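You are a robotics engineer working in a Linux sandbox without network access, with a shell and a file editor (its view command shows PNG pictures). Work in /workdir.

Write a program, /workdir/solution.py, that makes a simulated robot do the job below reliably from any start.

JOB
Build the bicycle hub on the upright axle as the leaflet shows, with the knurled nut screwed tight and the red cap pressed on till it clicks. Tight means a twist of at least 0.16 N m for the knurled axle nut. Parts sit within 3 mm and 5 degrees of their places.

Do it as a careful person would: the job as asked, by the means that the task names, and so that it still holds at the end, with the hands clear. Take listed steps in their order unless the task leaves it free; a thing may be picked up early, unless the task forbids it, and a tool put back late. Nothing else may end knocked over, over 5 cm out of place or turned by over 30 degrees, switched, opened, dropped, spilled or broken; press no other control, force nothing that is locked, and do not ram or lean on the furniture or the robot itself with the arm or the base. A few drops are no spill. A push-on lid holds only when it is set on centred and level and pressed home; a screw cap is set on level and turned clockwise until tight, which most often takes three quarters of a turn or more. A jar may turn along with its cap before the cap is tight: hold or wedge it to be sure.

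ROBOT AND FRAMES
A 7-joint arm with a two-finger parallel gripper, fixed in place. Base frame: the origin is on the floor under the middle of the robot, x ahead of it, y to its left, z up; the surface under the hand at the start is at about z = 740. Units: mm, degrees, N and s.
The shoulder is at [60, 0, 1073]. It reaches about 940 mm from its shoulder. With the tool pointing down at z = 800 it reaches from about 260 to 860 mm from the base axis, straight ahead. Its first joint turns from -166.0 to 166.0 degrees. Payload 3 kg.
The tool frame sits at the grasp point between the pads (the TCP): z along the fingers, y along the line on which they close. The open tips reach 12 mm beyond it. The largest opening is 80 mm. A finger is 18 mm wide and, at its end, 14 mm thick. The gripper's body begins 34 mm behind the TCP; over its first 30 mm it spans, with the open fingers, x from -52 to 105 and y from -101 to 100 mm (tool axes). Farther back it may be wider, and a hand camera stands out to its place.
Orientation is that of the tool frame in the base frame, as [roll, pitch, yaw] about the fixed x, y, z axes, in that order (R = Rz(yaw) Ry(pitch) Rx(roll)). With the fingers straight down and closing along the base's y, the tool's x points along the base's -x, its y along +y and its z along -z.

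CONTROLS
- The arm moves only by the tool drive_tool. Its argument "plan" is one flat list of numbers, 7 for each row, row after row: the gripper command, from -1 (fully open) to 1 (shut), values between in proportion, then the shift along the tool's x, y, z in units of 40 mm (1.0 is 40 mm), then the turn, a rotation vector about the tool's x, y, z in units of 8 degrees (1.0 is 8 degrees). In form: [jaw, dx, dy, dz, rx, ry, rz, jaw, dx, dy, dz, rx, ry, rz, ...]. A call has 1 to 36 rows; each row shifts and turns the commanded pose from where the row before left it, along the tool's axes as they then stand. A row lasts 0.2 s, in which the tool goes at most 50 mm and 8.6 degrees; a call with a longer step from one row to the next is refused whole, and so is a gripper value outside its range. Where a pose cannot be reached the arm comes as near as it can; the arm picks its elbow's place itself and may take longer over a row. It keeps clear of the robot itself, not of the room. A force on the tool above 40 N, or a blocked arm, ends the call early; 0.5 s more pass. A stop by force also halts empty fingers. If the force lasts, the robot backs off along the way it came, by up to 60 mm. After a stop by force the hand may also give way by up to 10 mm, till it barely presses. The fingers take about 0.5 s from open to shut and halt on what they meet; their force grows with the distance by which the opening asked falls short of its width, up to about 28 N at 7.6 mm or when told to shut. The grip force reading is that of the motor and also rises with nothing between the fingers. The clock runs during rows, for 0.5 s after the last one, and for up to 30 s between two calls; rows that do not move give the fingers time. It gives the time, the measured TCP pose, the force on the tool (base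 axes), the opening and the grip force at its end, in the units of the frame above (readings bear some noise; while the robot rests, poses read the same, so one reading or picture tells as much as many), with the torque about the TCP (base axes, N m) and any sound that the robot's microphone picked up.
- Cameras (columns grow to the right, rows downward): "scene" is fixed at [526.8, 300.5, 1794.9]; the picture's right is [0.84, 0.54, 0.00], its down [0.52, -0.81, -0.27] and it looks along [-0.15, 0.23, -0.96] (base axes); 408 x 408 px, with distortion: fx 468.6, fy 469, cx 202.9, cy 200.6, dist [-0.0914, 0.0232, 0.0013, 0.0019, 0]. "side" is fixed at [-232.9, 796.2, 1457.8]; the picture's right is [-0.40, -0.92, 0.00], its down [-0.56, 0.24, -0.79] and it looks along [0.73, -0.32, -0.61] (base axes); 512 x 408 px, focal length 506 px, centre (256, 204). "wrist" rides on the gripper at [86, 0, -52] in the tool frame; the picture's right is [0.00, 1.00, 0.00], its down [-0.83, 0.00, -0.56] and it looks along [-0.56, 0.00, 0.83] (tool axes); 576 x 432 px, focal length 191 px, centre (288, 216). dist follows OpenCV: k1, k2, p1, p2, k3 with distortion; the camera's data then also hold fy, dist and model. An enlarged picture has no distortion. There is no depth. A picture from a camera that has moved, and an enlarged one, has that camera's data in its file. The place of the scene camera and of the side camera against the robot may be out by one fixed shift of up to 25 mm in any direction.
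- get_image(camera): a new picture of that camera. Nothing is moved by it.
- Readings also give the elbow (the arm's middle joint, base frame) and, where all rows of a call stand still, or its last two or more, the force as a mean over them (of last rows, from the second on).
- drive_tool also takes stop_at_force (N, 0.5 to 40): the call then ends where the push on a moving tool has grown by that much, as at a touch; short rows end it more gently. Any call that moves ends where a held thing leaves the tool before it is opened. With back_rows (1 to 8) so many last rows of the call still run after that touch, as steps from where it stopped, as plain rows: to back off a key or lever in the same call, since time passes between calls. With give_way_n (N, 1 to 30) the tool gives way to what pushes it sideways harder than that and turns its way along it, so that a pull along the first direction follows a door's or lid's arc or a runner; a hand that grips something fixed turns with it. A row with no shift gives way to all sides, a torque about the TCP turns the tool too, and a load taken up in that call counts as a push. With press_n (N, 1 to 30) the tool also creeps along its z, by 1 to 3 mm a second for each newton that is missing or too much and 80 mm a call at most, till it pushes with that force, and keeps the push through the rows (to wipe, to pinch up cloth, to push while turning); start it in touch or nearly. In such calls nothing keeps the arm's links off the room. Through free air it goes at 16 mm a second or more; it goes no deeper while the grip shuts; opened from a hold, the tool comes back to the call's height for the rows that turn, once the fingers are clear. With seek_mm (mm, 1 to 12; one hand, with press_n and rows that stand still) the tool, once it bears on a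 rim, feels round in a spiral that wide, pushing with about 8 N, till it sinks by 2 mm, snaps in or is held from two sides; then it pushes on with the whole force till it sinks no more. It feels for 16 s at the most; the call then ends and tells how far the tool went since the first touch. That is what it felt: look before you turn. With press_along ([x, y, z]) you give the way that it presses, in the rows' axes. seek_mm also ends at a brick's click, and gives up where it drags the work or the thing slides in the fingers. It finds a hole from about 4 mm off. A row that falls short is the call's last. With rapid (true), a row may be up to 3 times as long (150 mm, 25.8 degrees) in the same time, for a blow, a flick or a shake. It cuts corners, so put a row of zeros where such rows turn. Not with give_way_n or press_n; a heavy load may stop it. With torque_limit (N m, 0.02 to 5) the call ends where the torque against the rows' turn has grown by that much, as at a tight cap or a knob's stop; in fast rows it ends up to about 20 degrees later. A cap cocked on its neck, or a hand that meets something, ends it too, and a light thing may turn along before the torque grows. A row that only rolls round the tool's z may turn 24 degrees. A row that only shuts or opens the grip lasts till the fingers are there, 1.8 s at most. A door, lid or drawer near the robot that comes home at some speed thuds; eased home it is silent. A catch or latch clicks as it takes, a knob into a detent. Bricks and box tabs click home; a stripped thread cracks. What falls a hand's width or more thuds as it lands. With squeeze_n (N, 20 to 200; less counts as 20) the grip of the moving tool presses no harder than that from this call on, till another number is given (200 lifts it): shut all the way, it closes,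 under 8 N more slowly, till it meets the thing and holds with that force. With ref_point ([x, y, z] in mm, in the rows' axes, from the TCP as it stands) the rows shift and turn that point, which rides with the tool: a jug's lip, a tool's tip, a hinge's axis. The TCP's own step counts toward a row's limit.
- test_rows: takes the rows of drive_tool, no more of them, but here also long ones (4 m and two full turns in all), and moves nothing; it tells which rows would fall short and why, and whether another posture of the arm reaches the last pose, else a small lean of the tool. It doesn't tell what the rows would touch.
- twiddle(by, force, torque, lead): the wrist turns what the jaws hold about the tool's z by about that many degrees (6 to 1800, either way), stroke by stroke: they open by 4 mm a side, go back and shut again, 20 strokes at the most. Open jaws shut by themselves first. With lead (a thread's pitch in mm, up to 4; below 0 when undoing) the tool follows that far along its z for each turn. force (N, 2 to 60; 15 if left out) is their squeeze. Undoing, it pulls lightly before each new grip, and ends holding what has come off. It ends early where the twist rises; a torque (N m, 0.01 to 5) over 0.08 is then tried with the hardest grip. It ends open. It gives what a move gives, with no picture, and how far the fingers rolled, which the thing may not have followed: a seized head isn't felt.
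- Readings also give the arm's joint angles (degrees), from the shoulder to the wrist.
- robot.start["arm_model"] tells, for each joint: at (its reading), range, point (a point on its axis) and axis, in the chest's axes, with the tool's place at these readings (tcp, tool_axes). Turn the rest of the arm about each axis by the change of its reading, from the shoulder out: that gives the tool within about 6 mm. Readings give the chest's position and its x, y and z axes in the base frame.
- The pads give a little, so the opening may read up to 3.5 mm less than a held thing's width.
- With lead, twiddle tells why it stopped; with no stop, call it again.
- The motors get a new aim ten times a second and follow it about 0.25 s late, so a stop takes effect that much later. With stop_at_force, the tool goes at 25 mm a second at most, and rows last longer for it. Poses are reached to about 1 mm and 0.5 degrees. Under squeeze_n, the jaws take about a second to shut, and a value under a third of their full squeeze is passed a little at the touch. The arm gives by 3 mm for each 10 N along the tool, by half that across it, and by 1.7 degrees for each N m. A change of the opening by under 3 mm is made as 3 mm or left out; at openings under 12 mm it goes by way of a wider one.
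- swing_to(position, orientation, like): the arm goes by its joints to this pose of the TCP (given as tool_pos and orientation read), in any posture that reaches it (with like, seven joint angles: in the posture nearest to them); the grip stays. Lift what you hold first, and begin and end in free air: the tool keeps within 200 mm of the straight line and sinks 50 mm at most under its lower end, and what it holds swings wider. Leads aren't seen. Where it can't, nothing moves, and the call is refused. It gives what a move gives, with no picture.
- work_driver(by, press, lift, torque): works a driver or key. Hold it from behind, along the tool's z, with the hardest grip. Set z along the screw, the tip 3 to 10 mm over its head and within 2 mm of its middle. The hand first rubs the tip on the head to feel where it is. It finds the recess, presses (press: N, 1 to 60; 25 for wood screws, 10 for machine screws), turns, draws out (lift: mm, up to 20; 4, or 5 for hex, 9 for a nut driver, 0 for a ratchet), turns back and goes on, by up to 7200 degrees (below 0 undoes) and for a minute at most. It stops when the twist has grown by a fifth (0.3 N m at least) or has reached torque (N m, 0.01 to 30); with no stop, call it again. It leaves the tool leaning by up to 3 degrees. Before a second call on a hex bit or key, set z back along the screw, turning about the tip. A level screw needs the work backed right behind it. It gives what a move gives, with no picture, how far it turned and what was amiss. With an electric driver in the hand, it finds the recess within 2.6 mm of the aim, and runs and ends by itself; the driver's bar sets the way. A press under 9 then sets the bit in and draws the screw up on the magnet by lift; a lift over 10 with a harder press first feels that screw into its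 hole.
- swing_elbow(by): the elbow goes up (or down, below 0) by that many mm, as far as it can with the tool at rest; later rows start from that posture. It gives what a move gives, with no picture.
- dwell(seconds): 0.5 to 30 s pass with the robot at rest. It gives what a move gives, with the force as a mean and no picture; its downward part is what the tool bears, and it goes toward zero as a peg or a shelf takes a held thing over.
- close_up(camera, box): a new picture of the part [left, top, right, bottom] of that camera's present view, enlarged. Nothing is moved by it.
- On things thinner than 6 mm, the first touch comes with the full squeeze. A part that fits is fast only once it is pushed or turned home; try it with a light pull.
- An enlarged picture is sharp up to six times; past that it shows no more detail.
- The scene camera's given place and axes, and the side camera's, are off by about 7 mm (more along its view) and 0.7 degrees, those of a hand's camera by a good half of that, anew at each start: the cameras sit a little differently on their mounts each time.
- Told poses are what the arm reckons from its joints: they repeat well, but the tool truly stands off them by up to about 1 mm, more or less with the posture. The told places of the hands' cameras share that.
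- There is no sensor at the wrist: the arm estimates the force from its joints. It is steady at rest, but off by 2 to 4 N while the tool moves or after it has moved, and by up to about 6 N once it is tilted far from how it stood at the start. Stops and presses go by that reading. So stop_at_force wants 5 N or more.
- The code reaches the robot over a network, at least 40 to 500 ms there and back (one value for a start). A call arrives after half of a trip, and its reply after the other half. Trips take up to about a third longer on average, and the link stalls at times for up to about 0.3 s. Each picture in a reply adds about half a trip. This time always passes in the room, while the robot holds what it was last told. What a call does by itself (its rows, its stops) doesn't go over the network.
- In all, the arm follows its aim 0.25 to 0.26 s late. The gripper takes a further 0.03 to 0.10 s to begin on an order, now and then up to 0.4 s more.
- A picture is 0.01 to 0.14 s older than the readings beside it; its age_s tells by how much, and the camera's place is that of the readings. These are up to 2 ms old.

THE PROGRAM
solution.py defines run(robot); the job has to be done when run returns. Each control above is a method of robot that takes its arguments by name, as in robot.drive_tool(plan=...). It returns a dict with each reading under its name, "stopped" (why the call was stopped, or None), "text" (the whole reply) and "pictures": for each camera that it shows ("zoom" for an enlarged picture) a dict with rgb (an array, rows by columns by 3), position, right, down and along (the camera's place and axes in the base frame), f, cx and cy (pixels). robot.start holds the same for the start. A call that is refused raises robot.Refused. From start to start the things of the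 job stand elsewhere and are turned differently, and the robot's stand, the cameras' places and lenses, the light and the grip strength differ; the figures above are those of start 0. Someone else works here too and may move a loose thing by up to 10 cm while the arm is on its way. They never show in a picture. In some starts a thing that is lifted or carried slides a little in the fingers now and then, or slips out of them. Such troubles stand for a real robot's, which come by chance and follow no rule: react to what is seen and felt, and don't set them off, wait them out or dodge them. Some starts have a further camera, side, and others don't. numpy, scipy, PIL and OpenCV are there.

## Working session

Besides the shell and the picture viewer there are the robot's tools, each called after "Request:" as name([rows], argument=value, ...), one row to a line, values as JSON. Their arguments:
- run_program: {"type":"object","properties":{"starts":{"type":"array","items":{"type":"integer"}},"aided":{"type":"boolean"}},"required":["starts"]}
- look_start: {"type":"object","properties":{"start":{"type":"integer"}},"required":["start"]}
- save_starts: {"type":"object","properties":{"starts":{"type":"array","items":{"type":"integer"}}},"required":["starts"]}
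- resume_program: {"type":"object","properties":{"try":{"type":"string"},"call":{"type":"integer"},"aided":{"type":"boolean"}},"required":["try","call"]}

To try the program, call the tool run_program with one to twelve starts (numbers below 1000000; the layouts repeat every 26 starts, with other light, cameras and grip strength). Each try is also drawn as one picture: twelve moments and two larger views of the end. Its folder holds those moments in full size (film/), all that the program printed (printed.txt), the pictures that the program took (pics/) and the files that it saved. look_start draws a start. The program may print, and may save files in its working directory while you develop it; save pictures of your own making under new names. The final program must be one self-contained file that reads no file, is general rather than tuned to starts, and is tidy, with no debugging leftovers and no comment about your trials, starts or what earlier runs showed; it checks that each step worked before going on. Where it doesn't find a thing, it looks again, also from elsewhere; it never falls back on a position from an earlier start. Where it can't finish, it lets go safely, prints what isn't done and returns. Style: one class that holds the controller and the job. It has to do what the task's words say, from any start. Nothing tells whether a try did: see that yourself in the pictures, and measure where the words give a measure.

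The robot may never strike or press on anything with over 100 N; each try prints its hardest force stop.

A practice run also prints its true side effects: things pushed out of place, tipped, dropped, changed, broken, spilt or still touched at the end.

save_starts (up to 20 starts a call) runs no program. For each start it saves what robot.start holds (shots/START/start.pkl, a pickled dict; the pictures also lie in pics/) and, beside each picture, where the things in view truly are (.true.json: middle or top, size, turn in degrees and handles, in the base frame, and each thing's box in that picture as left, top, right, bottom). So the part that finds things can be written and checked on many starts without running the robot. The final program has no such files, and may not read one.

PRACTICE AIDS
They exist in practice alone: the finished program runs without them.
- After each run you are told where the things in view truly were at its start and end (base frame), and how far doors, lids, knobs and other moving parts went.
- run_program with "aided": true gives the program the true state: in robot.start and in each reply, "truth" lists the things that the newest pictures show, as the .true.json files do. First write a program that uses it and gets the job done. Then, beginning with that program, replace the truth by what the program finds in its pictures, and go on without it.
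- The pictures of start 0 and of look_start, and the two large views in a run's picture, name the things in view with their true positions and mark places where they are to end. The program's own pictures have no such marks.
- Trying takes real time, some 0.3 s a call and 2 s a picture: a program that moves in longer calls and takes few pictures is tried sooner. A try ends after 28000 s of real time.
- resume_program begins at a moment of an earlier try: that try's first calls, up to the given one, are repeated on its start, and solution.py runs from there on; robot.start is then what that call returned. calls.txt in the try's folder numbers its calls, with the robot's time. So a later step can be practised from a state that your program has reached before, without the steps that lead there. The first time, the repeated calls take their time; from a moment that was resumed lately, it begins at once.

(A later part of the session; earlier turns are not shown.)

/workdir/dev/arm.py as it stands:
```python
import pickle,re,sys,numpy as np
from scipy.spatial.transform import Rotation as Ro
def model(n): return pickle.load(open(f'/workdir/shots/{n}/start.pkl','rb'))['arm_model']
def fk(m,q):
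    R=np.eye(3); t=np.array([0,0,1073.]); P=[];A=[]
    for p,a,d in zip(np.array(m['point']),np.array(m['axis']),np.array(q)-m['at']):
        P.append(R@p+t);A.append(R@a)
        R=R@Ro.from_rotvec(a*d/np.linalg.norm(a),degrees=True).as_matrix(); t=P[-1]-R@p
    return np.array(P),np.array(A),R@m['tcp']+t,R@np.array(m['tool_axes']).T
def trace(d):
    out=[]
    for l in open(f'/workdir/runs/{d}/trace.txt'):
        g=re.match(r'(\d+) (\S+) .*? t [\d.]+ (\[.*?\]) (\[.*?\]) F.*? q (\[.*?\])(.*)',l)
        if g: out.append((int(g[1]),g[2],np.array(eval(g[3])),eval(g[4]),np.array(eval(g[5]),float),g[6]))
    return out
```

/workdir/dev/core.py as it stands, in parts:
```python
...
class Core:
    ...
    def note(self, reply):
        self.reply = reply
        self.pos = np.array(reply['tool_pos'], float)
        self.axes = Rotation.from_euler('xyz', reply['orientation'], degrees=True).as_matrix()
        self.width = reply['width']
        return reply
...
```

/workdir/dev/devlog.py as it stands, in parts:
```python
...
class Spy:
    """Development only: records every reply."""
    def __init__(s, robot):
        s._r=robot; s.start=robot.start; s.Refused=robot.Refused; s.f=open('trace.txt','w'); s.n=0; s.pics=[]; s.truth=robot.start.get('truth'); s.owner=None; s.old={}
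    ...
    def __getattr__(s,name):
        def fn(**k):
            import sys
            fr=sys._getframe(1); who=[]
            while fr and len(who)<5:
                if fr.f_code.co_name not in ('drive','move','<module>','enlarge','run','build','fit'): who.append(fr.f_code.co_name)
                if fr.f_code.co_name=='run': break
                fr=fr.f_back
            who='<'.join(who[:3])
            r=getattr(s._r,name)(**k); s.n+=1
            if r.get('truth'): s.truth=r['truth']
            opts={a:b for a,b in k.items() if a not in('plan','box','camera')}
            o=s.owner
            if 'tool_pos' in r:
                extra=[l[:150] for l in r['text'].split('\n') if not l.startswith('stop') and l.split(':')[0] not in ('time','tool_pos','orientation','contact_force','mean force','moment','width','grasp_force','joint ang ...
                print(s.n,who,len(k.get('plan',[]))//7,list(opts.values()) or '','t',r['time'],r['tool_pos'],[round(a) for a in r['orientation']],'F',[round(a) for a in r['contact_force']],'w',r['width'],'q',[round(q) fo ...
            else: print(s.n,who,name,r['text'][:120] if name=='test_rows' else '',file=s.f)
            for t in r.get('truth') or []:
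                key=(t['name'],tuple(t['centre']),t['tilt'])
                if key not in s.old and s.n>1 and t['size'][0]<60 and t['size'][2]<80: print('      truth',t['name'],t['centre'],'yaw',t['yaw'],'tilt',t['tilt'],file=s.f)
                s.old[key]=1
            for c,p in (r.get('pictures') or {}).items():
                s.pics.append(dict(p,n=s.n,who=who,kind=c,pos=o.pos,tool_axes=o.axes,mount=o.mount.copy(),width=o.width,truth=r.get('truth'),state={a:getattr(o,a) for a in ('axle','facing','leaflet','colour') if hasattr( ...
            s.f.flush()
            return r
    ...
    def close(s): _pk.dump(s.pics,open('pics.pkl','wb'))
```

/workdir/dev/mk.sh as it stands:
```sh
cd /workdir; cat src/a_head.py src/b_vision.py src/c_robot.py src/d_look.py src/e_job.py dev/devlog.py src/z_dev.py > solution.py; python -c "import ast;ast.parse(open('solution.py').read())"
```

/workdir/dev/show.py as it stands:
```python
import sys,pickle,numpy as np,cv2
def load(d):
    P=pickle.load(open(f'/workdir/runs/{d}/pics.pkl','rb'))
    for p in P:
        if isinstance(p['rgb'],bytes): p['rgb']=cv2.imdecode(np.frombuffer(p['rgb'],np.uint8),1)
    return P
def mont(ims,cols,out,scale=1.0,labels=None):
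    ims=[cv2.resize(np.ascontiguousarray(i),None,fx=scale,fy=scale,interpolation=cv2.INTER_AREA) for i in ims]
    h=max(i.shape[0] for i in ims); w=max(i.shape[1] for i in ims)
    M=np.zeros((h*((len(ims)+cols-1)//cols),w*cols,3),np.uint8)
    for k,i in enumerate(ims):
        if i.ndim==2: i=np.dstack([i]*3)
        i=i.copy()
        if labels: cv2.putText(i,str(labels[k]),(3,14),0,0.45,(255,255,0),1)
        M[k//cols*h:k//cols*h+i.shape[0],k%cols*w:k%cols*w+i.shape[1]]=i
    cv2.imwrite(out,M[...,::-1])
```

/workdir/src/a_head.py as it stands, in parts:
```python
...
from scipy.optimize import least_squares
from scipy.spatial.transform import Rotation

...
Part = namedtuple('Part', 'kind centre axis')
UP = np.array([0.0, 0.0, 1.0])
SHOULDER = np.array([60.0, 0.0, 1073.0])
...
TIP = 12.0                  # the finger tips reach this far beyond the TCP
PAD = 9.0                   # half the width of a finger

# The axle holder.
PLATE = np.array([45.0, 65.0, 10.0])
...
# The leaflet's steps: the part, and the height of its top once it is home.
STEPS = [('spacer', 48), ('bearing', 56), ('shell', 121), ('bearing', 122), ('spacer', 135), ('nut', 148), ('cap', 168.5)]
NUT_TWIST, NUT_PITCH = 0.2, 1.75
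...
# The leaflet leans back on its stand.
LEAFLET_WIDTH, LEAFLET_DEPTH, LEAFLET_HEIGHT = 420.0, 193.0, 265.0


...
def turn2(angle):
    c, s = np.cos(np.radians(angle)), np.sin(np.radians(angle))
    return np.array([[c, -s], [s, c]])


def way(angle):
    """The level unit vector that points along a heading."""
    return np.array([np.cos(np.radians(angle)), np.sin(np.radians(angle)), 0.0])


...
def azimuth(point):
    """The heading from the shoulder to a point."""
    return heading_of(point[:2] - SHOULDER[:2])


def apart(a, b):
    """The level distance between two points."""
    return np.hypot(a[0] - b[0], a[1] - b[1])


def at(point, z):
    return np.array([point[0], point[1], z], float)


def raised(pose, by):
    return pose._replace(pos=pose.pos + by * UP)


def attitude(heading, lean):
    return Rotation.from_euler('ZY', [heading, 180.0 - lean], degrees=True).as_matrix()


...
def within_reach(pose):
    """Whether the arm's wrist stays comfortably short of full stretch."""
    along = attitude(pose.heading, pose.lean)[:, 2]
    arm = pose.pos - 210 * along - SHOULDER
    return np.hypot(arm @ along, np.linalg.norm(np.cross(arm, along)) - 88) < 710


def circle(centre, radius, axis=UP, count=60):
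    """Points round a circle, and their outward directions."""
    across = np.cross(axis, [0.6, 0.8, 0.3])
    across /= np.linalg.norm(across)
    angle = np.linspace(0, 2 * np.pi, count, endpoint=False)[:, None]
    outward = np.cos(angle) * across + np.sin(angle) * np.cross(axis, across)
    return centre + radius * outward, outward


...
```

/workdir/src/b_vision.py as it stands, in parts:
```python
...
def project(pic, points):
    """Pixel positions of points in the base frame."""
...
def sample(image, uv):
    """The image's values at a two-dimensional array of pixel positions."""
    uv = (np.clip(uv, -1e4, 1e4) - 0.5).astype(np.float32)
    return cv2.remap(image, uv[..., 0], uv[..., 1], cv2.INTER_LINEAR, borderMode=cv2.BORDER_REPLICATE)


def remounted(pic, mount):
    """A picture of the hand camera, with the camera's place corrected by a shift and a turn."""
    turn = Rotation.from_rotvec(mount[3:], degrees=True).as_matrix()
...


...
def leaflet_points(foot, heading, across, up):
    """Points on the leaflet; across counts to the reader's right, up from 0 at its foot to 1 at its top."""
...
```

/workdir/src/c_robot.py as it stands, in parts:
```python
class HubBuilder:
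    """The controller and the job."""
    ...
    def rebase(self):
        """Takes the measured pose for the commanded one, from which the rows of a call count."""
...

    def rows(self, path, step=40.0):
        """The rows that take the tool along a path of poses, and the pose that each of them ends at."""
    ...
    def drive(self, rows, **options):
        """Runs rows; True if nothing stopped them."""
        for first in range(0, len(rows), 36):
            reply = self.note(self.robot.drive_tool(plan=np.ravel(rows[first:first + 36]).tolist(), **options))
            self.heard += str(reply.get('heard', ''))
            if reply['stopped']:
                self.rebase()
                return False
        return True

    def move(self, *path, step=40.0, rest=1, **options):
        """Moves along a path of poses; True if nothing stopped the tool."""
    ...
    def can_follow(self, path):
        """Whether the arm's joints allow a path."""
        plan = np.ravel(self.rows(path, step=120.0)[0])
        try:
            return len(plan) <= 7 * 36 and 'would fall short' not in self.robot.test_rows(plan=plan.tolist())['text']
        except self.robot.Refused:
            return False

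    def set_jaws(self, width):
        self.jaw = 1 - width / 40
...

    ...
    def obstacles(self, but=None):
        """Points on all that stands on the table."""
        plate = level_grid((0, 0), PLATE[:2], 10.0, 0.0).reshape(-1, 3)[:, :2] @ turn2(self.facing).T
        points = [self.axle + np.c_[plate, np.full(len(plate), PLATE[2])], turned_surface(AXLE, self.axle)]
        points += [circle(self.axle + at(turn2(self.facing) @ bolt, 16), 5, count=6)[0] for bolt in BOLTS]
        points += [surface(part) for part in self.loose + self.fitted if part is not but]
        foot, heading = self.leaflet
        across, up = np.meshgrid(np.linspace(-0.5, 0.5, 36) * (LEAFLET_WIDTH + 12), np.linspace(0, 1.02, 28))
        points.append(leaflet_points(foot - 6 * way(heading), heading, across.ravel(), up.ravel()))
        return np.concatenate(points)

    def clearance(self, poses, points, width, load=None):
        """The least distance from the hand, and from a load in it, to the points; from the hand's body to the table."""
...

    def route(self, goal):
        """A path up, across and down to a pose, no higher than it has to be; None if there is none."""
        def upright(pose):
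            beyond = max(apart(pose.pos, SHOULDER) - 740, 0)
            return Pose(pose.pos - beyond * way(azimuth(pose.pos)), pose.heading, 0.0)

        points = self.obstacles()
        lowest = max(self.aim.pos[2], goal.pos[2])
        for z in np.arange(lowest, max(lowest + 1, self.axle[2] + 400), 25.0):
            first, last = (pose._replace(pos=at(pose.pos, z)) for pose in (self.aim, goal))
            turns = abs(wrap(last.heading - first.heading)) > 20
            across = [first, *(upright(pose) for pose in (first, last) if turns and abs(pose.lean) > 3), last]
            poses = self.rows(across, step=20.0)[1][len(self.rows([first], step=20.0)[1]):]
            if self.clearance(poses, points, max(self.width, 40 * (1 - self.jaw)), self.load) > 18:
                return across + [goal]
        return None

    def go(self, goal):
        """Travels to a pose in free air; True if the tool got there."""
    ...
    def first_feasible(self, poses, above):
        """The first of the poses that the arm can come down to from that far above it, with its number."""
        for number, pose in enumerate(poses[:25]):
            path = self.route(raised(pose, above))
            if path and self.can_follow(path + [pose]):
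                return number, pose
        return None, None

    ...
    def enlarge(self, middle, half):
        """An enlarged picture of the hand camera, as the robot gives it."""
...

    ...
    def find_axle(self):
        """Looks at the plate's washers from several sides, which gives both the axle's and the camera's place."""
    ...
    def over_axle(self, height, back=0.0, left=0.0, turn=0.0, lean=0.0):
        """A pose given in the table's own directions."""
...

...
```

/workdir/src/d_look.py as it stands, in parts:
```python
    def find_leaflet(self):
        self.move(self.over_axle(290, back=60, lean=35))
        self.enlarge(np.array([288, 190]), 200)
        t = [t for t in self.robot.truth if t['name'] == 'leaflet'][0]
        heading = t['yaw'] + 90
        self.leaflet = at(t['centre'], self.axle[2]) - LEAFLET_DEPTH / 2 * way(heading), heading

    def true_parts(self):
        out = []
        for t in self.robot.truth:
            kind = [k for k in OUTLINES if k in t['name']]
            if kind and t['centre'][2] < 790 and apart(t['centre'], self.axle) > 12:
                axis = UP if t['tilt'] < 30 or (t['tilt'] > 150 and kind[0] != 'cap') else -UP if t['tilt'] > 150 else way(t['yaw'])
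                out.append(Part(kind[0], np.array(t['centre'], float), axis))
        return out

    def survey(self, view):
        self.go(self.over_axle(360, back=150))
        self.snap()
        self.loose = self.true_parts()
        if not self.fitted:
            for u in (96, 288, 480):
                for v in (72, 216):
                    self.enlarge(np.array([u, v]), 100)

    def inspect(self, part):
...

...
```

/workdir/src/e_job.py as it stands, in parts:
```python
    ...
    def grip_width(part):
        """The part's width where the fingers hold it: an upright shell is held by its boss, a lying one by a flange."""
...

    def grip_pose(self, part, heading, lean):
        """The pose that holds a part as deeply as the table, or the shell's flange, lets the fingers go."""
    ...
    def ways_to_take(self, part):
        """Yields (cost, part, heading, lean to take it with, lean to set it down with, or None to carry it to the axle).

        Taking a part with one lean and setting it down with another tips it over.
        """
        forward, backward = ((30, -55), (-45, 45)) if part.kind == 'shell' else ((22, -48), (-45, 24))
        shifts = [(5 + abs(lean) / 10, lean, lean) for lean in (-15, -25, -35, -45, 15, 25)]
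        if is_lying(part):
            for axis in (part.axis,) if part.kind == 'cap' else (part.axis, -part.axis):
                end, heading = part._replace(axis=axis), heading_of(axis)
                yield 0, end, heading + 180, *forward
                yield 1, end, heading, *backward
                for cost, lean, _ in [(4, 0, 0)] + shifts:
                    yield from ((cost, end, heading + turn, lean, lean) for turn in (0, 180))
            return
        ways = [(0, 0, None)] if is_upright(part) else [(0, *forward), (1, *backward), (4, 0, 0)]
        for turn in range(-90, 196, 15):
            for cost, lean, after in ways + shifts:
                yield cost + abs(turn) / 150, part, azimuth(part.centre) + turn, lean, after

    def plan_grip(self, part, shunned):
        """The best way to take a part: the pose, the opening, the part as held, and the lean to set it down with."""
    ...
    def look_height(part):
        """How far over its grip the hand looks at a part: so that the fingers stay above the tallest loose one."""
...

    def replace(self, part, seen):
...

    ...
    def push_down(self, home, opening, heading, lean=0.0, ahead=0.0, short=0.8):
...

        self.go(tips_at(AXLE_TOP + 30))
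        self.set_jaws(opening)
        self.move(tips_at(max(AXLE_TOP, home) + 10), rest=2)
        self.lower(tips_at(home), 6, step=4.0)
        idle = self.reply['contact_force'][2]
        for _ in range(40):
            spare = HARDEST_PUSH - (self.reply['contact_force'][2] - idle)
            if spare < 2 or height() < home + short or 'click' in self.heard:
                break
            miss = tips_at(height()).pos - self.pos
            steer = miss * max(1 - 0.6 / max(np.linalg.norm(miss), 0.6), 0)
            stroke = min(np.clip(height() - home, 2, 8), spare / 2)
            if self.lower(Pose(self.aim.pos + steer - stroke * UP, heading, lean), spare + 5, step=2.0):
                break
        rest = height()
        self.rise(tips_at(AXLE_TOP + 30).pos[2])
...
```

View /workdir/dev/a.png

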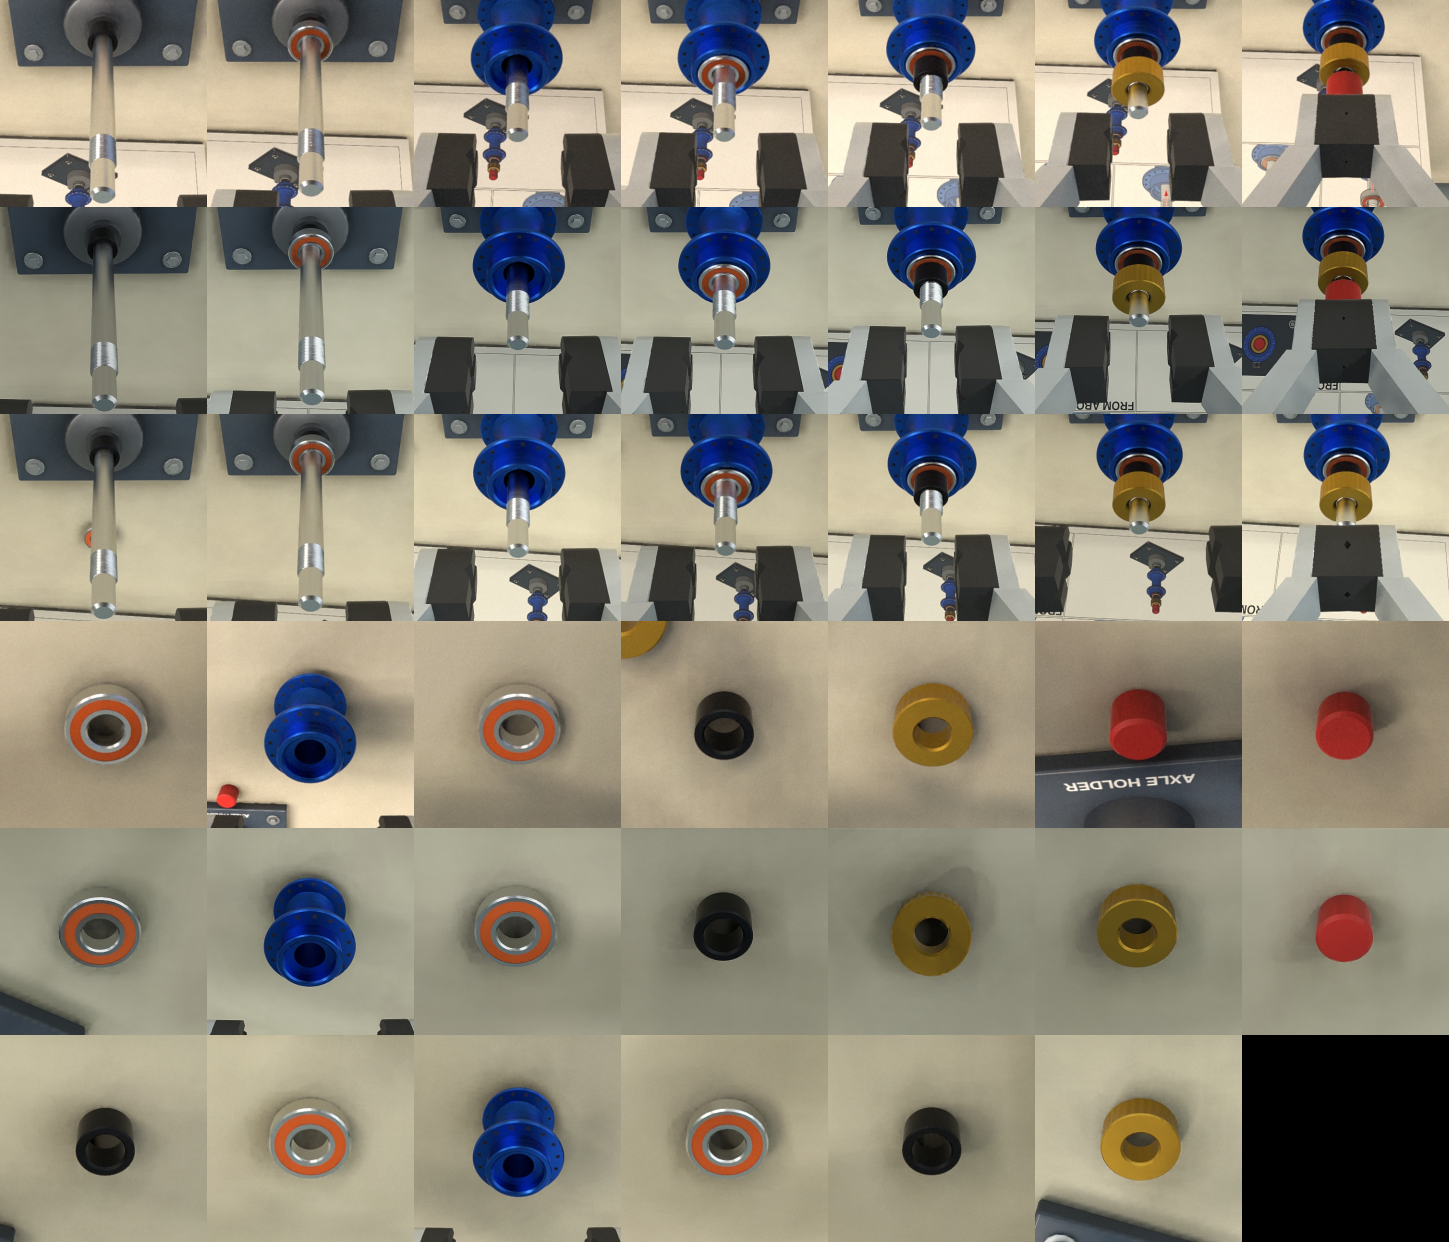

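```bash
cd /workdir && cat > dev/v.py <<'E'
import sys; sys.path.insert(0,'/workdir/dev')
from show import *
exec(open('/workdir/src/a_head.py').read()+open('/workdir/src/b_vision.py').read())
def pic_of(p): return remounted(p,p['mount']) if p['kind']=='zoom' or 1 else p
E
python - <<'E'
exec(open('/workdir/dev/v.py').read())
ims=[]
for d in ('015_start0','015_start5','015_start7','013_start1'):
    P=load(d); p=[p for p in P if 'leaflet' in p['who']][0]; t=[t for t in p['truth'] if t['name']=='leaflet'][0]
    h=t['yaw']+90; foot=at(t['centre'],740)-LEAFLET_DEPTH/2*way(h)
    a,u=np.meshgrid(np.arange(-240,240,0.8),np.arange(1.1,-0.1,-0.8/328))
    ims.append(sample(p['rgb'],project(pic_of(p),leaflet_points(foot,h,a,u))))
mont(ims,2,'/workdir/dev/a.png',1)
E
```

```text
(no output)
```

View /workdir/dev/a.png

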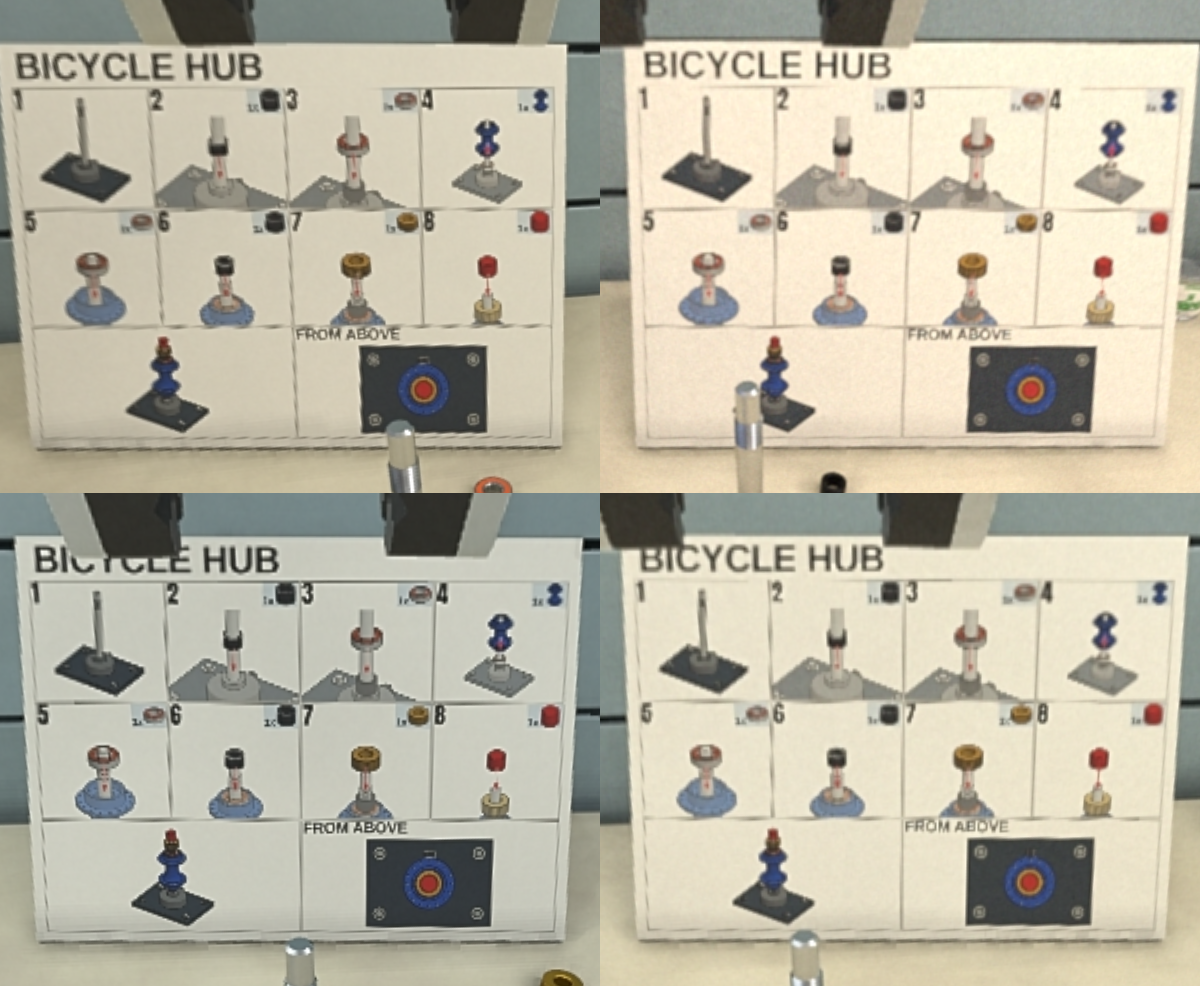

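```bash
cd /workdir && python - <<'E'
import re
s=open('src/a_head.py').read()
s=s.replace("""LEAFLET_WIDTH, LEAFLET_DEPTH, LEAFLET_HEIGHT = 420.0, 193.0, 265.0
""","""LEAFLET_WIDTH, LEAFLET_DEPTH, LEAFLET_HEIGHT = 420.0, 150.0, 262.0
# Its darkest print as (left, right) from its middle, (bottom, top) as shares of its height, and darkness.
LEAFLET_PRINT = [(52, 151, 0.05, 0.27, 1.0), (-130, -75, 0.06, 0.14, 0.8), (-114, -94, 0.14, 0.28, 0.8), (-198, -26, 0.92, 0.98, 0.4),
                 (-188, -130, 0.64, 0.72, 0.8), (-106, 70, 0.61, 0.67, 0.3), (120, 172, 0.64, 0.70, 0.3)]
""").replace("('cap', 168.5)","('cap', 167.5)")
s=s.replace("""PAD = 9.0                   # half the width of a finger
""","""PAD = 9.0                   # half the width of a finger
WRIST_RADIUS = 54.0
""").replace("- 88) < 710","- 88) < 716").replace("stays comfortably short","stays short")
open('src/a_head.py','w').write(s)

s=open('src/b_vision.py').read()
s+='''

def match_leaflet(pic, axle, facing):
    """The leaflet behind the axle, found by its print: the middle of its foot and its heading, or None."""
    step = 4.0
    across, up = np.meshgrid(np.arange(-440, 441, step), np.linspace(0.02, 0.98, 60))
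    sheet = np.abs(across[0]) < LEAFLET_WIDTH / 2
    pattern = np.zeros(across.shape, np.float32)
    for left, right, bottom, top, darkness in LEAFLET_PRINT:
        pattern[(across > left) & (across < right) & (up > bottom) & (up < top)] = -darkness
    grey = cv2.GaussianBlur(pic['rgb'][..., 0].astype(np.float32), (0, 0), 1.5)
    best, found = 0.55, None
    for heading in facing + np.arange(-24, 25, 2.0):
        for behind in np.arange(100, 320, step):
            foot = axle + behind * way(facing)
            seen = sample(grey, project(pic, leaflet_points(foot, heading, across, up)))
            score = cv2.matchTemplate(seen, pattern[:, sheet], cv2.TM_CCOEFF_NORMED)[0]
            if score.max() > best:
                best, found = score.max(), (foot + step * (score.argmax() - sheet.argmax()) * way(heading - 90), heading)
    return found
'''
open('src/b_vision.py','w').write(s)

s=open('dev/devlog.py').read()
s=s.replace("s.pics.append(dict(p,n=s.n","s.pics.append(dict(p,rgb=cv2.imencode('.jpg',p['rgb'],[cv2.IMWRITE_JPEG_QUALITY,97,cv2.IMWRITE_JPEG_SAMPLING_FACTOR,cv2.IMWRITE_JPEG_SAMPLING_FACTOR_444])[1].tobytes(),n=s.n")
s=s.replace("""            for c,p in (r.get('pictures') or {}).items():
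""","""            for c,p in (r.get('pictures') or {}).items():
                if 'find_axle' in who and s.n>4: continue
""")
open('dev/devlog.py','w').write(s)
E
python - <<'E'
exec(open('/workdir/dev/v.py').read())
import time
for d in ('015_start0','015_start5','015_start7','013_start1'):
    P=load(d); p=[p for p in P if 'leaflet' in p['who']][0]; t=[t for t in p['truth'] if t['name']=='leaflet'][0]
    h=t['yaw']+90; foot=at(t['centre'],740)-193/2*way(h)
    t0=time.time(); f=match_leaflet(pic_of(p),p['state']['axle'],p['state']['facing'])
    print(d,(f[0]-foot)[:2]@turn2(h),f[1]-h,time.time()-t0)
    print({k:v for k,v in P[9].items() if k in('f','cx','cy','dist','fy')},P[9]['along']-P[10]['along'],{k:v for k,v in P[0].items() if k in('f','cx','cy','dist','fy')})
E
```

```text
015_start0 [4.29058333 2.69014602] -0.9313095217824383 1.7199630737304688
{'f': 550.2, 'cx': 829.4, 'cy': 622.1} [-1.e-04  0.e+00  0.e+00] {'f': 191.0, 'cx': 288.0, 'cy': 216.0}
015_start5 [4.89782929 0.09748143] -1.14852462380043 1.6621546745300293
{'f': 550.2, 'cx': 829.4, 'cy': 622.1} [0. 0. 0.] {'f': 191.0, 'cx': 288.0, 'cy': 216.0}
015_start7 [ 4.86684795 -0.28172434] -1.086011948281187 1.6623098850250244
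{'f': 550.2, 'cx': 829.4, 'cy': 622.1} [0. 0. 0.] {'f': 191.0, 'cx': 288.0, 'cy': 216.0}
013_start1 [ 3.03690057 -2.77891952] -0.09349820304660117 1.6515023708343506
{'f': 550.2, 'cx': 829.4, 'cy': 622.1} [0. 0. 0.] {'f': 191.0, 'cx': 288.0, 'cy': 216.0}
```

```bash
cd /workdir && python - <<'E'
import pickle,numpy as np
S=[pickle.load(open(f'shots/{n}/start.pkl','rb')) for n in range(26)]
print({tuple(np.round(s['chest position'])) for s in S},{(s['pictures']['wrist']['f'],'dist' in s['pictures']['wrist'],s['pictures']['wrist']['rgb'].shape) for s in S})
s=open('src/a_head.py').read()
s=s.replace("""WRIST_RADIUS = 54.0
""","""# The wrist and the forearm as balls: how far each lies along the wrist's bending axis, and back toward the elbow.
FOREARM = np.array([(0, 0), (40, 0), (80, 0), (80, 50), (75, 100), (60, 150), (30, 200), (0, 250), (0, 320)])
FOREARM_RADIUS = 54.0
""")
s=s.replace("from scipy.spatial.transform","from scipy.spatial import cKDTree\nfrom scipy.spatial.transform")
s=s.replace('''def circle(''','''def arm_at(model, angles):
    """Points on the arm's joints, the joints' axes, and the tool's place and axes, at these joint angles."""
    turn, shift, points, axes = np.eye(3), SHOULDER[2] * UP, [], []
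    for point, axis, change in zip(model['point'], model['axis'], np.radians(angles - model['at'])):
        points.append(turn @ point + shift)
        axes.append(turn @ axis)
        turn = turn @ cv2.Rodrigues(change * np.array(axis))[0]
        shift = points[-1] - turn @ point
    return np.array(points), np.array(axes), turn @ model['tcp'] + shift, turn @ np.transpose(model['tool_axes'])


def circle(''',1)
open('src/a_head.py','w').write(s)

s=open('src/c_robot.py').read()
s=s.replace("""            if reply['stopped']:
                self.rebase()""","""            if reply['stopped'] or 'leant on' in reply['text']:
                self.rebase()""")
s=s.replace('''        """Whether the arm's joints allow a path."""
        plan = np.ravel(self.rows(path, step=120.0)[0])
''','''        """Whether the arm's joints allow a path, and the forearm has room at its end."""
        if self.forearm_gaps(self.rows(path)[1], self.obstacles())[-1] < 6:
            return False
        plan = np.ravel(self.rows(path, step=120.0)[0])
''')
s=s.replace('''    def route(self, goal):''','''    def forearm_gaps(self, poses, points):
        """The distance from the wrist and the forearm to the points at each pose, as the joints follow by the least motion."""
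        angles, balls = np.array(self.reply['joint angles'], float), []
        for pose in poses:
            goal = attitude(pose.heading, pose.lean)
            for _ in range(3):
                joints, axes, tcp, tool = arm_at(self.robot.start['arm_model'], angles)
                miss = np.r_[(pose.pos - tcp) / 1000, cv2.Rodrigues(goal @ tool.T)[0].ravel()]
                jacobian = np.c_[np.cross(axes, (tcp - joints) / 1000), axes].T
                angles += np.degrees(jacobian.T @ np.linalg.solve(jacobian @ jacobian.T + 1e-4 * np.eye(6), miss))
            bend = (joints[4] + tcp - 207 * tool[:, 2]) / 2
            balls.append(np.vstack([joints[4] + FOREARM @ [axes[5], -axes[4]], bend]))
        return cKDTree(points).query(balls)[0].min(1) - FOREARM_RADIUS

    def route(self, goal):''')
s=s.replace("""            poses = self.rows(across, step=20.0)[1][len(self.rows([first], step=20.0)[1]):]
            if self.clearance(poses, points, max(self.width, 40 * (1 - self.jaw)), self.load) > 18:
                return across + [goal]
""","""            poses, up = self.rows(across, step=20.0)[1], len(self.rows([first], step=20.0)[1])
            if self.clearance(poses[up:], points, width, self.load) > 18 and self.forearm_gaps(poses, points)[up:].min() > 18:
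                return across + [goal]
""").replace("""        points = self.obstacles()
        lowest""","""        points, width = self.obstacles(), max(self.width, 40 * (1 - self.jaw))
        lowest""")
s=s.replace("foot - 6 * way(heading)","foot - 8 * way(heading)")
s=s.replace("enumerate(poses[:25])","enumerate(poses[:60])")
open('src/c_robot.py','w').write(s)

s=open('src/e_job.py').read()
s=s.replace("(-15, -25, -35, -45, 15, 25)","(-8, -15, -22, -29, -36, -45, 15, 25)")
s=s.replace("'click' in self.heard","'snap' in self.heard")
open('src/e_job.py','w').write(s)

s=open('src/d_look.py').read()
a=s.index("    def find_leaflet"); b=s.index("    def true_parts")
s='''
    def find_leaflet(self):
        """Finds the leaflet, which the arm has to keep clear of."""
        for left, turn in ((0, 0), (100, 15), (-100, -15)):
            self.move(self.over_axle(300, 60, left, turn, lean=38))
            pic = remounted(self.enlarge(np.array([288, 190]), 200), self.mount)
            self.leaflet = match_leaflet(pic, self.axle, self.facing)
            if self.leaflet:
                return
        raise RuntimeError('the leaflet was not found')

'''+s[b:].replace("self.over_axle(360, back=150)","self.over_axle(370, back=110)")
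open('src/d_look.py','w').write(s)
E
cat > src/z_collect.py <<'E'


def run(robot):
    spy = Spy(robot); spy.owner = b = HubBuilder.__new__(HubBuilder)
    try:
        b.__init__(spy); b.find_axle(); b.find_leaflet(); b.set_jaws(80); b.survey(0)
        out = []
        for part in list(b.loose):
            plan = b.plan_grip(part, [])
            if plan is None:
                out.append(f'{part.kind} NONE {apart(part.centre, SHOULDER):.0f}'); continue
            if plan[3] is not None: out.append(f'{part.kind} lean {plan[0].lean} r{apart(part.centre, SHOULDER):.0f}')
            b.set_jaws(plan[1])
            if not b.go(raised(plan[0], b.look_height(part))): out.append('nogo')
            b.inspect(part)
        print(len(b.loose), round(b.axle[2],1), out)
    except RuntimeError as e: print('FAILED', e)
    finally: spy.close()
E
cat > dev/mk.sh <<'E'
cd /workdir; cat src/a_head.py src/b_vision.py src/c_robot.py src/d_look.py src/e_job.py dev/devlog.py src/${1:-z_dev}.py > solution.py; python -c "import ast;ast.parse(open('solution.py').read())"
E
sh dev/mk.sh z_collect
```

```text
{(np.float64(0.0), np.float64(0.0), np.float64(1073.0))} {(191.0, False, (432, 576, 3))}
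```

Request:
run_program(starts=[0,2,3,4,6,8,9,10], aided=true)

```text
start 0: the program ran to its end; ended at 66 s after 48 calls; force stops 0; side effects: none; picture: runs/016_start0/film.png
truly, at the start (base frame, mm): axle spacer middle [353.0, 704.0, 746.0], turned 56.0 degrees; sealed bearing middle [581.0, 537.0, 744.0], turned 19.0 degrees; hub shell middle [240.0, 681.0, 776.0], turned 52.0 degrees; sealed bearing middle [782.0, 487.0, 744.0], turned 139.0 degrees; axle spacer middle [499.0, 387.0, 746.0], turned -140.0 degrees; knurled axle nut middle [357.0, 578.0, 746.0], turned -21.0 degrees; axle end cap middle [566.0, 315.0, 747.0], turned -123.0 degrees
truly, at the end (base frame, mm): axle spacer middle [353.0, 704.0, 746.0], turned 56.0 degrees; sealed bearing middle [581.0, 537.0, 744.0], turned 19.0 degrees; hub shell middle [240.0, 681.0, 776.0], turned 52.0 degrees; sealed bearing middle [782.0, 487.0, 744.0], turned 139.0 degrees; axle spacer middle [499.0, 387.0, 746.0], turned -140.0 degrees; knurled axle nut middle [357.0, 578.0, 746.0], turned -21.0 degrees; axle end cap middle [566.0, 315.0, 747.0], turned -123.0 degrees; leaflet middle [617.0, 748.0, 873.0], turned -56.0 degrees
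7 740.2 ['bearing NONE 871']

start 2: the program ran to its end; ended at 83 s after 61 calls; force stops 0; side effects: none; picture: runs/016_start2/film.png
truly, at the start (base frame, mm): axle spacer middle [445.0, 677.0, 746.0], turned -35.0 degrees; sealed bearing middle [476.0, 432.0, 744.0], turned 68.0 degrees; hub shell middle [356.0, 709.0, 776.0], turned -72.0 degrees; sealed bearing middle [509.0, 370.0, 744.0], turned -1.0 degrees; axle spacer middle [577.0, 569.0, 746.0], turned 15.0 degrees; knurled axle nut middle [558.0, 392.0, 746.0], turned -139.0 degrees; axle end cap middle [596.0, 487.0, 747.0], turned 71.0 degrees
truly, at the end (base frame, mm): axle spacer middle [445.0, 677.0, 746.0], turned -35.0 degrees; sealed bearing middle [476.0, 432.0, 744.0], turned 68.0 degrees; hub shell middle [356.0, 709.0, 776.0], turned -72.0 degrees; sealed bearing middle [509.0, 370.0, 744.0], turned -1.0 degrees; axle spacer middle [577.0, 569.0, 746.0], turned 15.0 degrees; knurled axle nut middle [558.0, 392.0, 746.0], turned -139.0 degrees; axle end cap middle [596.0, 487.0, 747.0], turned 71.0 degrees; leaflet middle [678.0, 738.0, 873.0], turned -51.0 degrees
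7 739.7 ['spacer lean 15 r779', 'spacer lean -8 r769']

start 3: the program ran to its end; ended at 72 s after 52 calls; force stops 0; side effects: none; picture: runs/016_start3/film.png
truly, at the start (base frame, mm): axle spacer middle [638.0, 381.0, 746.0], turned -177.0 degrees; sealed bearing middle [395.0, 593.0, 744.0], turned 162.0 degrees; hub shell middle [600.0, 511.0, 776.0], turned 143.0 degrees; sealed bearing middle [451.0, 342.0, 744.0], turned -15.0 degrees; axle spacer middle [767.0, 357.0, 746.0], turned -41.0 degrees; knurled axle nut middle [408.0, 479.0, 746.0], turned 97.0 degrees; axle end cap middle [509.0, 607.0, 747.0], turned 71.0 degrees
truly, at the end (base frame, mm): axle spacer middle [638.0, 381.0, 746.0], turned -177.0 degrees; sealed bearing middle [395.0, 593.0, 744.0], turned 162.0 degrees; hub shell middle [600.0, 511.0, 776.0], turned 143.0 degrees; sealed bearing middle [451.0, 342.0, 744.0], turned -15.0 degrees; axle spacer middle [767.0, 357.0, 746.0], turned -41.0 degrees; knurled axle nut middle [408.0, 479.0, 746.0], turned 97.0 degrees; axle end cap middle [509.0, 607.0, 747.0], turned 71.0 degrees; leaflet middle [701.0, 661.0, 873.0], turned -44.0 degrees
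7 739.3 []

start 4: the program ran to its end; ended at 75 s after 48 calls; force stops 0; side effects: none; picture: runs/016_start4/film.png
truly, at the start (base frame, mm): axle spacer middle [554.0, 383.0, 746.0], turned 87.0 degrees; sealed bearing middle [491.0, 526.0, 744.0], turned 125.0 degrees; hub shell middle [695.0, 383.0, 776.0], turned 9.0 degrees; sealed bearing middle [855.0, 216.0, 744.0], turned 53.0 degrees; axle spacer middle [603.0, 201.0, 746.0], turned -166.0 degrees; knurled axle nut middle [778.0, 187.0, 746.0], turned -104.0 degrees; axle end cap middle [765.0, 359.0, 747.0], turned -55.0 degrees
truly, at the end (base frame, mm): axle spacer middle [554.0, 383.0, 746.0], turned 87.0 degrees; sealed bearing middle [491.0, 526.0, 744.0], turned 125.0 degrees; hub shell middle [695.0, 383.0, 776.0], turned 9.0 degrees; sealed bearing middle [855.0, 216.0, 744.0], turned 53.0 degrees; axle spacer middle [603.0, 201.0, 746.0], turned -166.0 degrees; knurled axle nut middle [778.0, 187.0, 746.0], turned -104.0 degrees; axle end cap middle [765.0, 359.0, 747.0], turned -55.0 degrees; leaflet middle [795.0, 539.0, 873.0], turned -44.0 degrees
7 739.6 ['bearing lean 15 r824', 'cap NONE 791']

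start 6: the program ran to its end; ended at 65 s after 52 calls; force stops 0; side effects: none; picture: runs/016_start6/film.png
truly, at the start (base frame, mm): axle spacer middle [495.0, -536.0, 746.0], turned -51.0 degrees; sealed bearing middle [678.0, -264.0, 744.0], turned -121.0 degrees; hub shell middle [630.0, -384.0, 776.0], turned 153.0 degrees; sealed bearing middle [552.0, -503.0, 744.0], turned 161.0 degrees; axle spacer middle [441.0, -558.0, 746.0], turned -24.0 degrees; knurled axle nut middle [324.0, -669.0, 746.0], turned 4.0 degrees; axle end cap middle [304.0, -349.0, 747.0], turned -169.0 degrees
truly, at the end (base frame, mm): axle spacer middle [495.0, -536.0, 746.0], turned -51.0 degrees; sealed bearing middle [678.0, -264.0, 744.0], turned -121.0 degrees; hub shell middle [630.0, -384.0, 776.0], turned 153.0 degrees; sealed bearing middle [552.0, -503.0, 744.0], turned 161.0 degrees; axle spacer middle [441.0, -558.0, 746.0], turned -24.0 degrees; knurled axle nut middle [324.0, -669.0, 746.0], turned 4.0 degrees; axle end cap middle [304.0, -349.0, 747.0], turned -169.0 degrees
7 740.2 ['spacer lean -8 r690']

start 8: the program ran to its end; ended at 88 s after 54 calls; force stops 0; side effects: none; picture: runs/016_start8/film.png
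truly, at the start (base frame, mm): axle spacer middle [603.0, 531.0, 746.0], turned 144.0 degrees; sealed bearing middle [692.0, 531.0, 744.0], turned -86.0 degrees; hub shell middle [613.0, 280.0, 776.0], turned 121.0 degrees; sealed bearing middle [692.0, 134.0, 744.0], turned 59.0 degrees; axle spacer middle [652.0, 387.0, 746.0], turned -108.0 degrees; knurled axle nut middle [476.0, 397.0, 746.0], turned -102.0 degrees; axle end cap middle [491.0, 208.0, 747.0], turned 64.0 degrees
truly, at the end (base frame, mm): axle spacer middle [603.0, 531.0, 746.0], turned 144.0 degrees; sealed bearing middle [692.0, 531.0, 744.0], turned -86.0 degrees; hub shell middle [613.0, 280.0, 776.0], turned 121.0 degrees; sealed bearing middle [692.0, 134.0, 744.0], turned 59.0 degrees; axle spacer middle [652.0, 387.0, 746.0], turned -108.0 degrees; knurled axle nut middle [476.0, 397.0, 746.0], turned -102.0 degrees; axle end cap middle [491.0, 208.0, 747.0], turned 64.0 degrees; leaflet middle [828.0, 426.0, 873.0], turned -89.0 degrees
7 741.0 ['bearing lean -36 r825']

start 9: the program ran to its end; ended at 64 s after 52 calls; force stops 0; side effects: none; picture: runs/016_start9/film.png
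truly, at the start (base frame, mm): axle spacer middle [721.0, 136.0, 746.0], turned 41.0 degrees; sealed bearing middle [584.0, 260.0, 744.0], turned -43.0 degrees; hub shell middle [743.0, 216.0, 776.0], turned -169.0 degrees; sealed bearing middle [725.0, -66.0, 744.0], turned 71.0 degrees; axle spacer middle [767.0, 59.0, 746.0], turned -109.0 degrees; knurled axle nut middle [596.0, 363.0, 746.0], turned 31.0 degrees; axle end cap middle [523.0, 203.0, 747.0], turned -37.0 degrees
truly, at the end (base frame, mm): axle spacer middle [721.0, 136.0, 746.0], turned 41.0 degrees; sealed bearing middle [584.0, 260.0, 744.0], turned -43.0 degrees; hub shell middle [770.0, 310.0, 776.0], turned -169.0 degrees; sealed bearing middle [725.0, -66.0, 744.0], turned 71.0 degrees; axle spacer middle [767.0, 59.0, 746.0], turned -109.0 degrees; knurled axle nut middle [596.0, 363.0, 746.0], turned 31.0 degrees; axle end cap middle [523.0, 203.0, 747.0], turned -37.0 degrees; leaflet middle [897.0, 26.0, 873.0], turned -91.0 degrees
7 739.8 ['spacer lean -8 r675']

start 10: the program ran to its end; ended at 83 s after 52 calls; force stops 0; side effects: none; picture: runs/016_start10/film.png
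truly, at the start (base frame, mm): axle spacer middle [478.0, 301.0, 746.0], turned -37.0 degrees; sealed bearing middle [422.0, 262.0, 744.0], turned 79.0 degrees; hub shell middle [656.0, 520.0, 776.0], turned -21.0 degrees; sealed bearing middle [678.0, 89.0, 744.0], turned -155.0 degrees; axle spacer middle [522.0, 51.0, 746.0], turned -137.0 degrees; knurled axle nut middle [602.0, 121.0, 746.0], turned -81.0 degrees; axle end cap middle [675.0, 221.0, 747.0], turned -54.0 degrees
truly, at the end (base frame, mm): axle spacer middle [478.0, 301.0, 746.0], turned -37.0 degrees; sealed bearing middle [422.0, 262.0, 744.0], turned 79.0 degrees; hub shell middle [656.0, 520.0, 776.0], turned -21.0 degrees; sealed bearing middle [678.0, 89.0, 744.0], turned -155.0 degrees; axle spacer middle [522.0, 51.0, 746.0], turned -137.0 degrees; knurled axle nut middle [602.0, 121.0, 746.0], turned -81.0 degrees; axle end cap middle [675.0, 221.0, 747.0], turned -54.0 degrees; leaflet middle [864.0, 291.0, 873.0], turned -88.0 degrees
7 740.1 ['cap lean -8 r654']
```

```bash
cd /workdir && cat > dev/off.py <<'E'
import sys,pickle; sys.path.insert(0,'/workdir/dev')
from show import *
import arm as _arm
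exec(''.join(open(f'/workdir/src/{f}.py').read() for f in ('a_head','b_vision','c_robot','d_look','e_job')))
class Fake:
    Refused=KeyError
    def __init__(s,n): s.start=pickle.load(open(f'/workdir/shots/{n%26}/start.pkl','rb'))
    def test_rows(s,plan):
        b=s.b; m=s.start['arm_model']; q=np.array(b.reply['joint angles'],float); pos,R=b.aim.pos.copy(),b.aim_axes.copy(); rng=np.array(m['range'])
        for row in np.reshape(plan,(-1,7)):
            pos=pos+R@row[1:4]*40; R=R@Rotation.from_rotvec(row[4:]*8,degrees=True).as_matrix()
            for _ in range(12):
                J,A,t,T=arm_at(m,q); e=np.r_[(pos-t)/1000,cv2.Rodrigues(R@T.T)[0].ravel()]
                Jc=np.c_[np.cross(A,(t-J)/1000),A].T
                q=np.clip(q+np.degrees(Jc.T@np.linalg.solve(Jc@Jc.T+1e-4*np.eye(6),e)),rng[:,0],rng[:,1])
            if np.abs(e).max()>0.003: return dict(text='would fall short')
        return dict(text='ok')
    def say(s,*a): pass
def builder(run,p=None):
    P=load(run); p=p or [p for p in P if 'survey' in p['who']][-1]
    b=HubBuilder.__new__(HubBuilder); b.robot=Fake(int(run.split('start')[1])); b.robot.b=b
    T=[t for t in _arm.trace(run) if t[0]<=p['n']][-1]
    b.jaw=-1; b.mount=p['mount']; b.load=None; b.heard=''
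    for k,v in p['state'].items(): setattr(b,k,v)
    b.tip=b.axle; b.loose=[Part(*x) for x in p['loose']]; b.fitted=[Part(*x) for x in p['fitted']]
    b.note({'tool_pos':p['pos'],'orientation':Rotation.from_matrix(p['tool_axes']).as_euler('xyz',degrees=True),'width':p['width'],'joint angles':T[4]}); b.rebase()
    return b,P
E
python - <<'E'
exec(open('/workdir/dev/off.py').read())
for run,c in (('016_start0',(782,487)),('016_start4',(765,359))):
    b,P=builder(run); part=[p for p in b.loose if apart(p.centre,c)<5][0]
    print(run,b.axle.round(),(part.centre-b.axle)[:2]@turn2(b.facing),'leaflet',(b.leaflet[0]-b.axle)[:2]@turn2(b.facing),b.leaflet[1]-b.facing, 'az',azimuth(part.centre)-b.facing)
    pts=b.obstacles(but=part)
    for cost,end,h,lean,after in b.ways_to_take(part):
        pose=b.grip_pose(end,h,lean)
        if not within_reach(pose): continue
        room=b.clearance([raised(pose,by) for by in range(0,160,20)],pts,b.grip_width(part)+8)
        path=b.route(raised(pose,85)) if room>2.5 else None
        g=path and b.forearm_gaps(b.rows(path+[pose])[1],pts)[-1].round()
        print((round(h-azimuth(part.centre)),lean,round(room),g),end=' ')
    print()
E
```

```text
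016_start0 [452. 495. 740.] [ 226.96131385 -239.58407615] leaflet [205.46458203  82.16439846] -12.0 az -11.125918205084659
(150, -36, 0, None) (150, -45, 0, None) (165, -29, 0, None) (165, -36, 0, None) (165, -45, 0, None) (180, -29, 0, None) (180, -36, 0, None) (180, -45, 0, None) (195, -29, 0, None) (195, -36, 0, None) (195, -45, 0, None) 
016_start4 [664. 282. 740.] [125.84685254 -17.35929753] leaflet [180.  88.] 0.0 az -17.99456566937617
(-90, 0, 0, None) (-90, -8, 0, None) (-90, -15, 0, None) (-90, 15, 0, None) (-75, 0, 0, None) (-75, 15, 0, None) (-75, 25, 0, None) (-60, 0, 0, None) (-60, 15, 0, None) (-60, 25, 0, None) (-45, 0, 0, None) (-45, 15, 0, None) (-45, 25, 0, None) (-30, 0, 0, None) (-30, 15, 0, None) (-30, 25, 0, None) (-15, 0, 0, None) (-15, 15, 0, None) (-15, 25, 0, None) (0, 0, 1, None) (0, 15, 0, None) (0, 25, 0, None) (15, 0, 0, None) (15, 15, 0, None) (15, 25, 0, None) (30, 0, 0, None) (30, 15, 0, None) (30, 25, 0, None) (45, 0, 0, None) (45, 15, 0, None) (45, 25, 0, None) (60, 0, 0, None) (60, 15, 0, None) (60, 25, 0, None) (75, 0, 0, None) (75, 15, 0, None) (75, 25, 0, None) (90, 0, 0, None) (90, -8, 0, None) (90, -15, 0, None) (90, 15, 0, None) (105, 0, 0, None) (105, -8, 0, None) (105, -15, 0, None) (105, -22, 0, None) (105, -29, 0, None) (105, -36, 0, None) (105, -45, 0, None) (120, 0, 0, None) (120, -8, 0, None) (120, -15, 0, None) (120, -22, 0, None) (120, -29, 0, None) (120, -36, 0, None) (120, -45, 0, None) (135, 0, 0, None) (135, -8, 0, None) (135, -15, 0, None) (135, -22, 0, None) (135, -29, 0, None) (135, -36, 0, None) (135, -45, 0, None) (150, 0, 0, None) (150, -8, 0, None) (150, -15, 0, None) (150, -22, 0, None) (150, -29, 0, None) (150, -36, 0, None) (150, -45, 0, None) (165, 0, 0, None) (165, -8, 0, None) (165, -15, 0, None) (165, -22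, 0, None) (165, -29, 0, None) (165, -36, 0, None) (165, -45, 0, None) (180, 0, 0, None) (180, -8, 0, None) (180, -15, 0, None) (180, -22, 0, None) (180, -29, 0, None) (180, -36, 0, None) (180, -45, 0, None) (195, 0, 0, None) (195, -8, 0, None) (195, -15, 0, None) (195, -22, 0, None) (195, -29, 0, None) (195, -36, 0, None) (195, -45, 0, None) 
```

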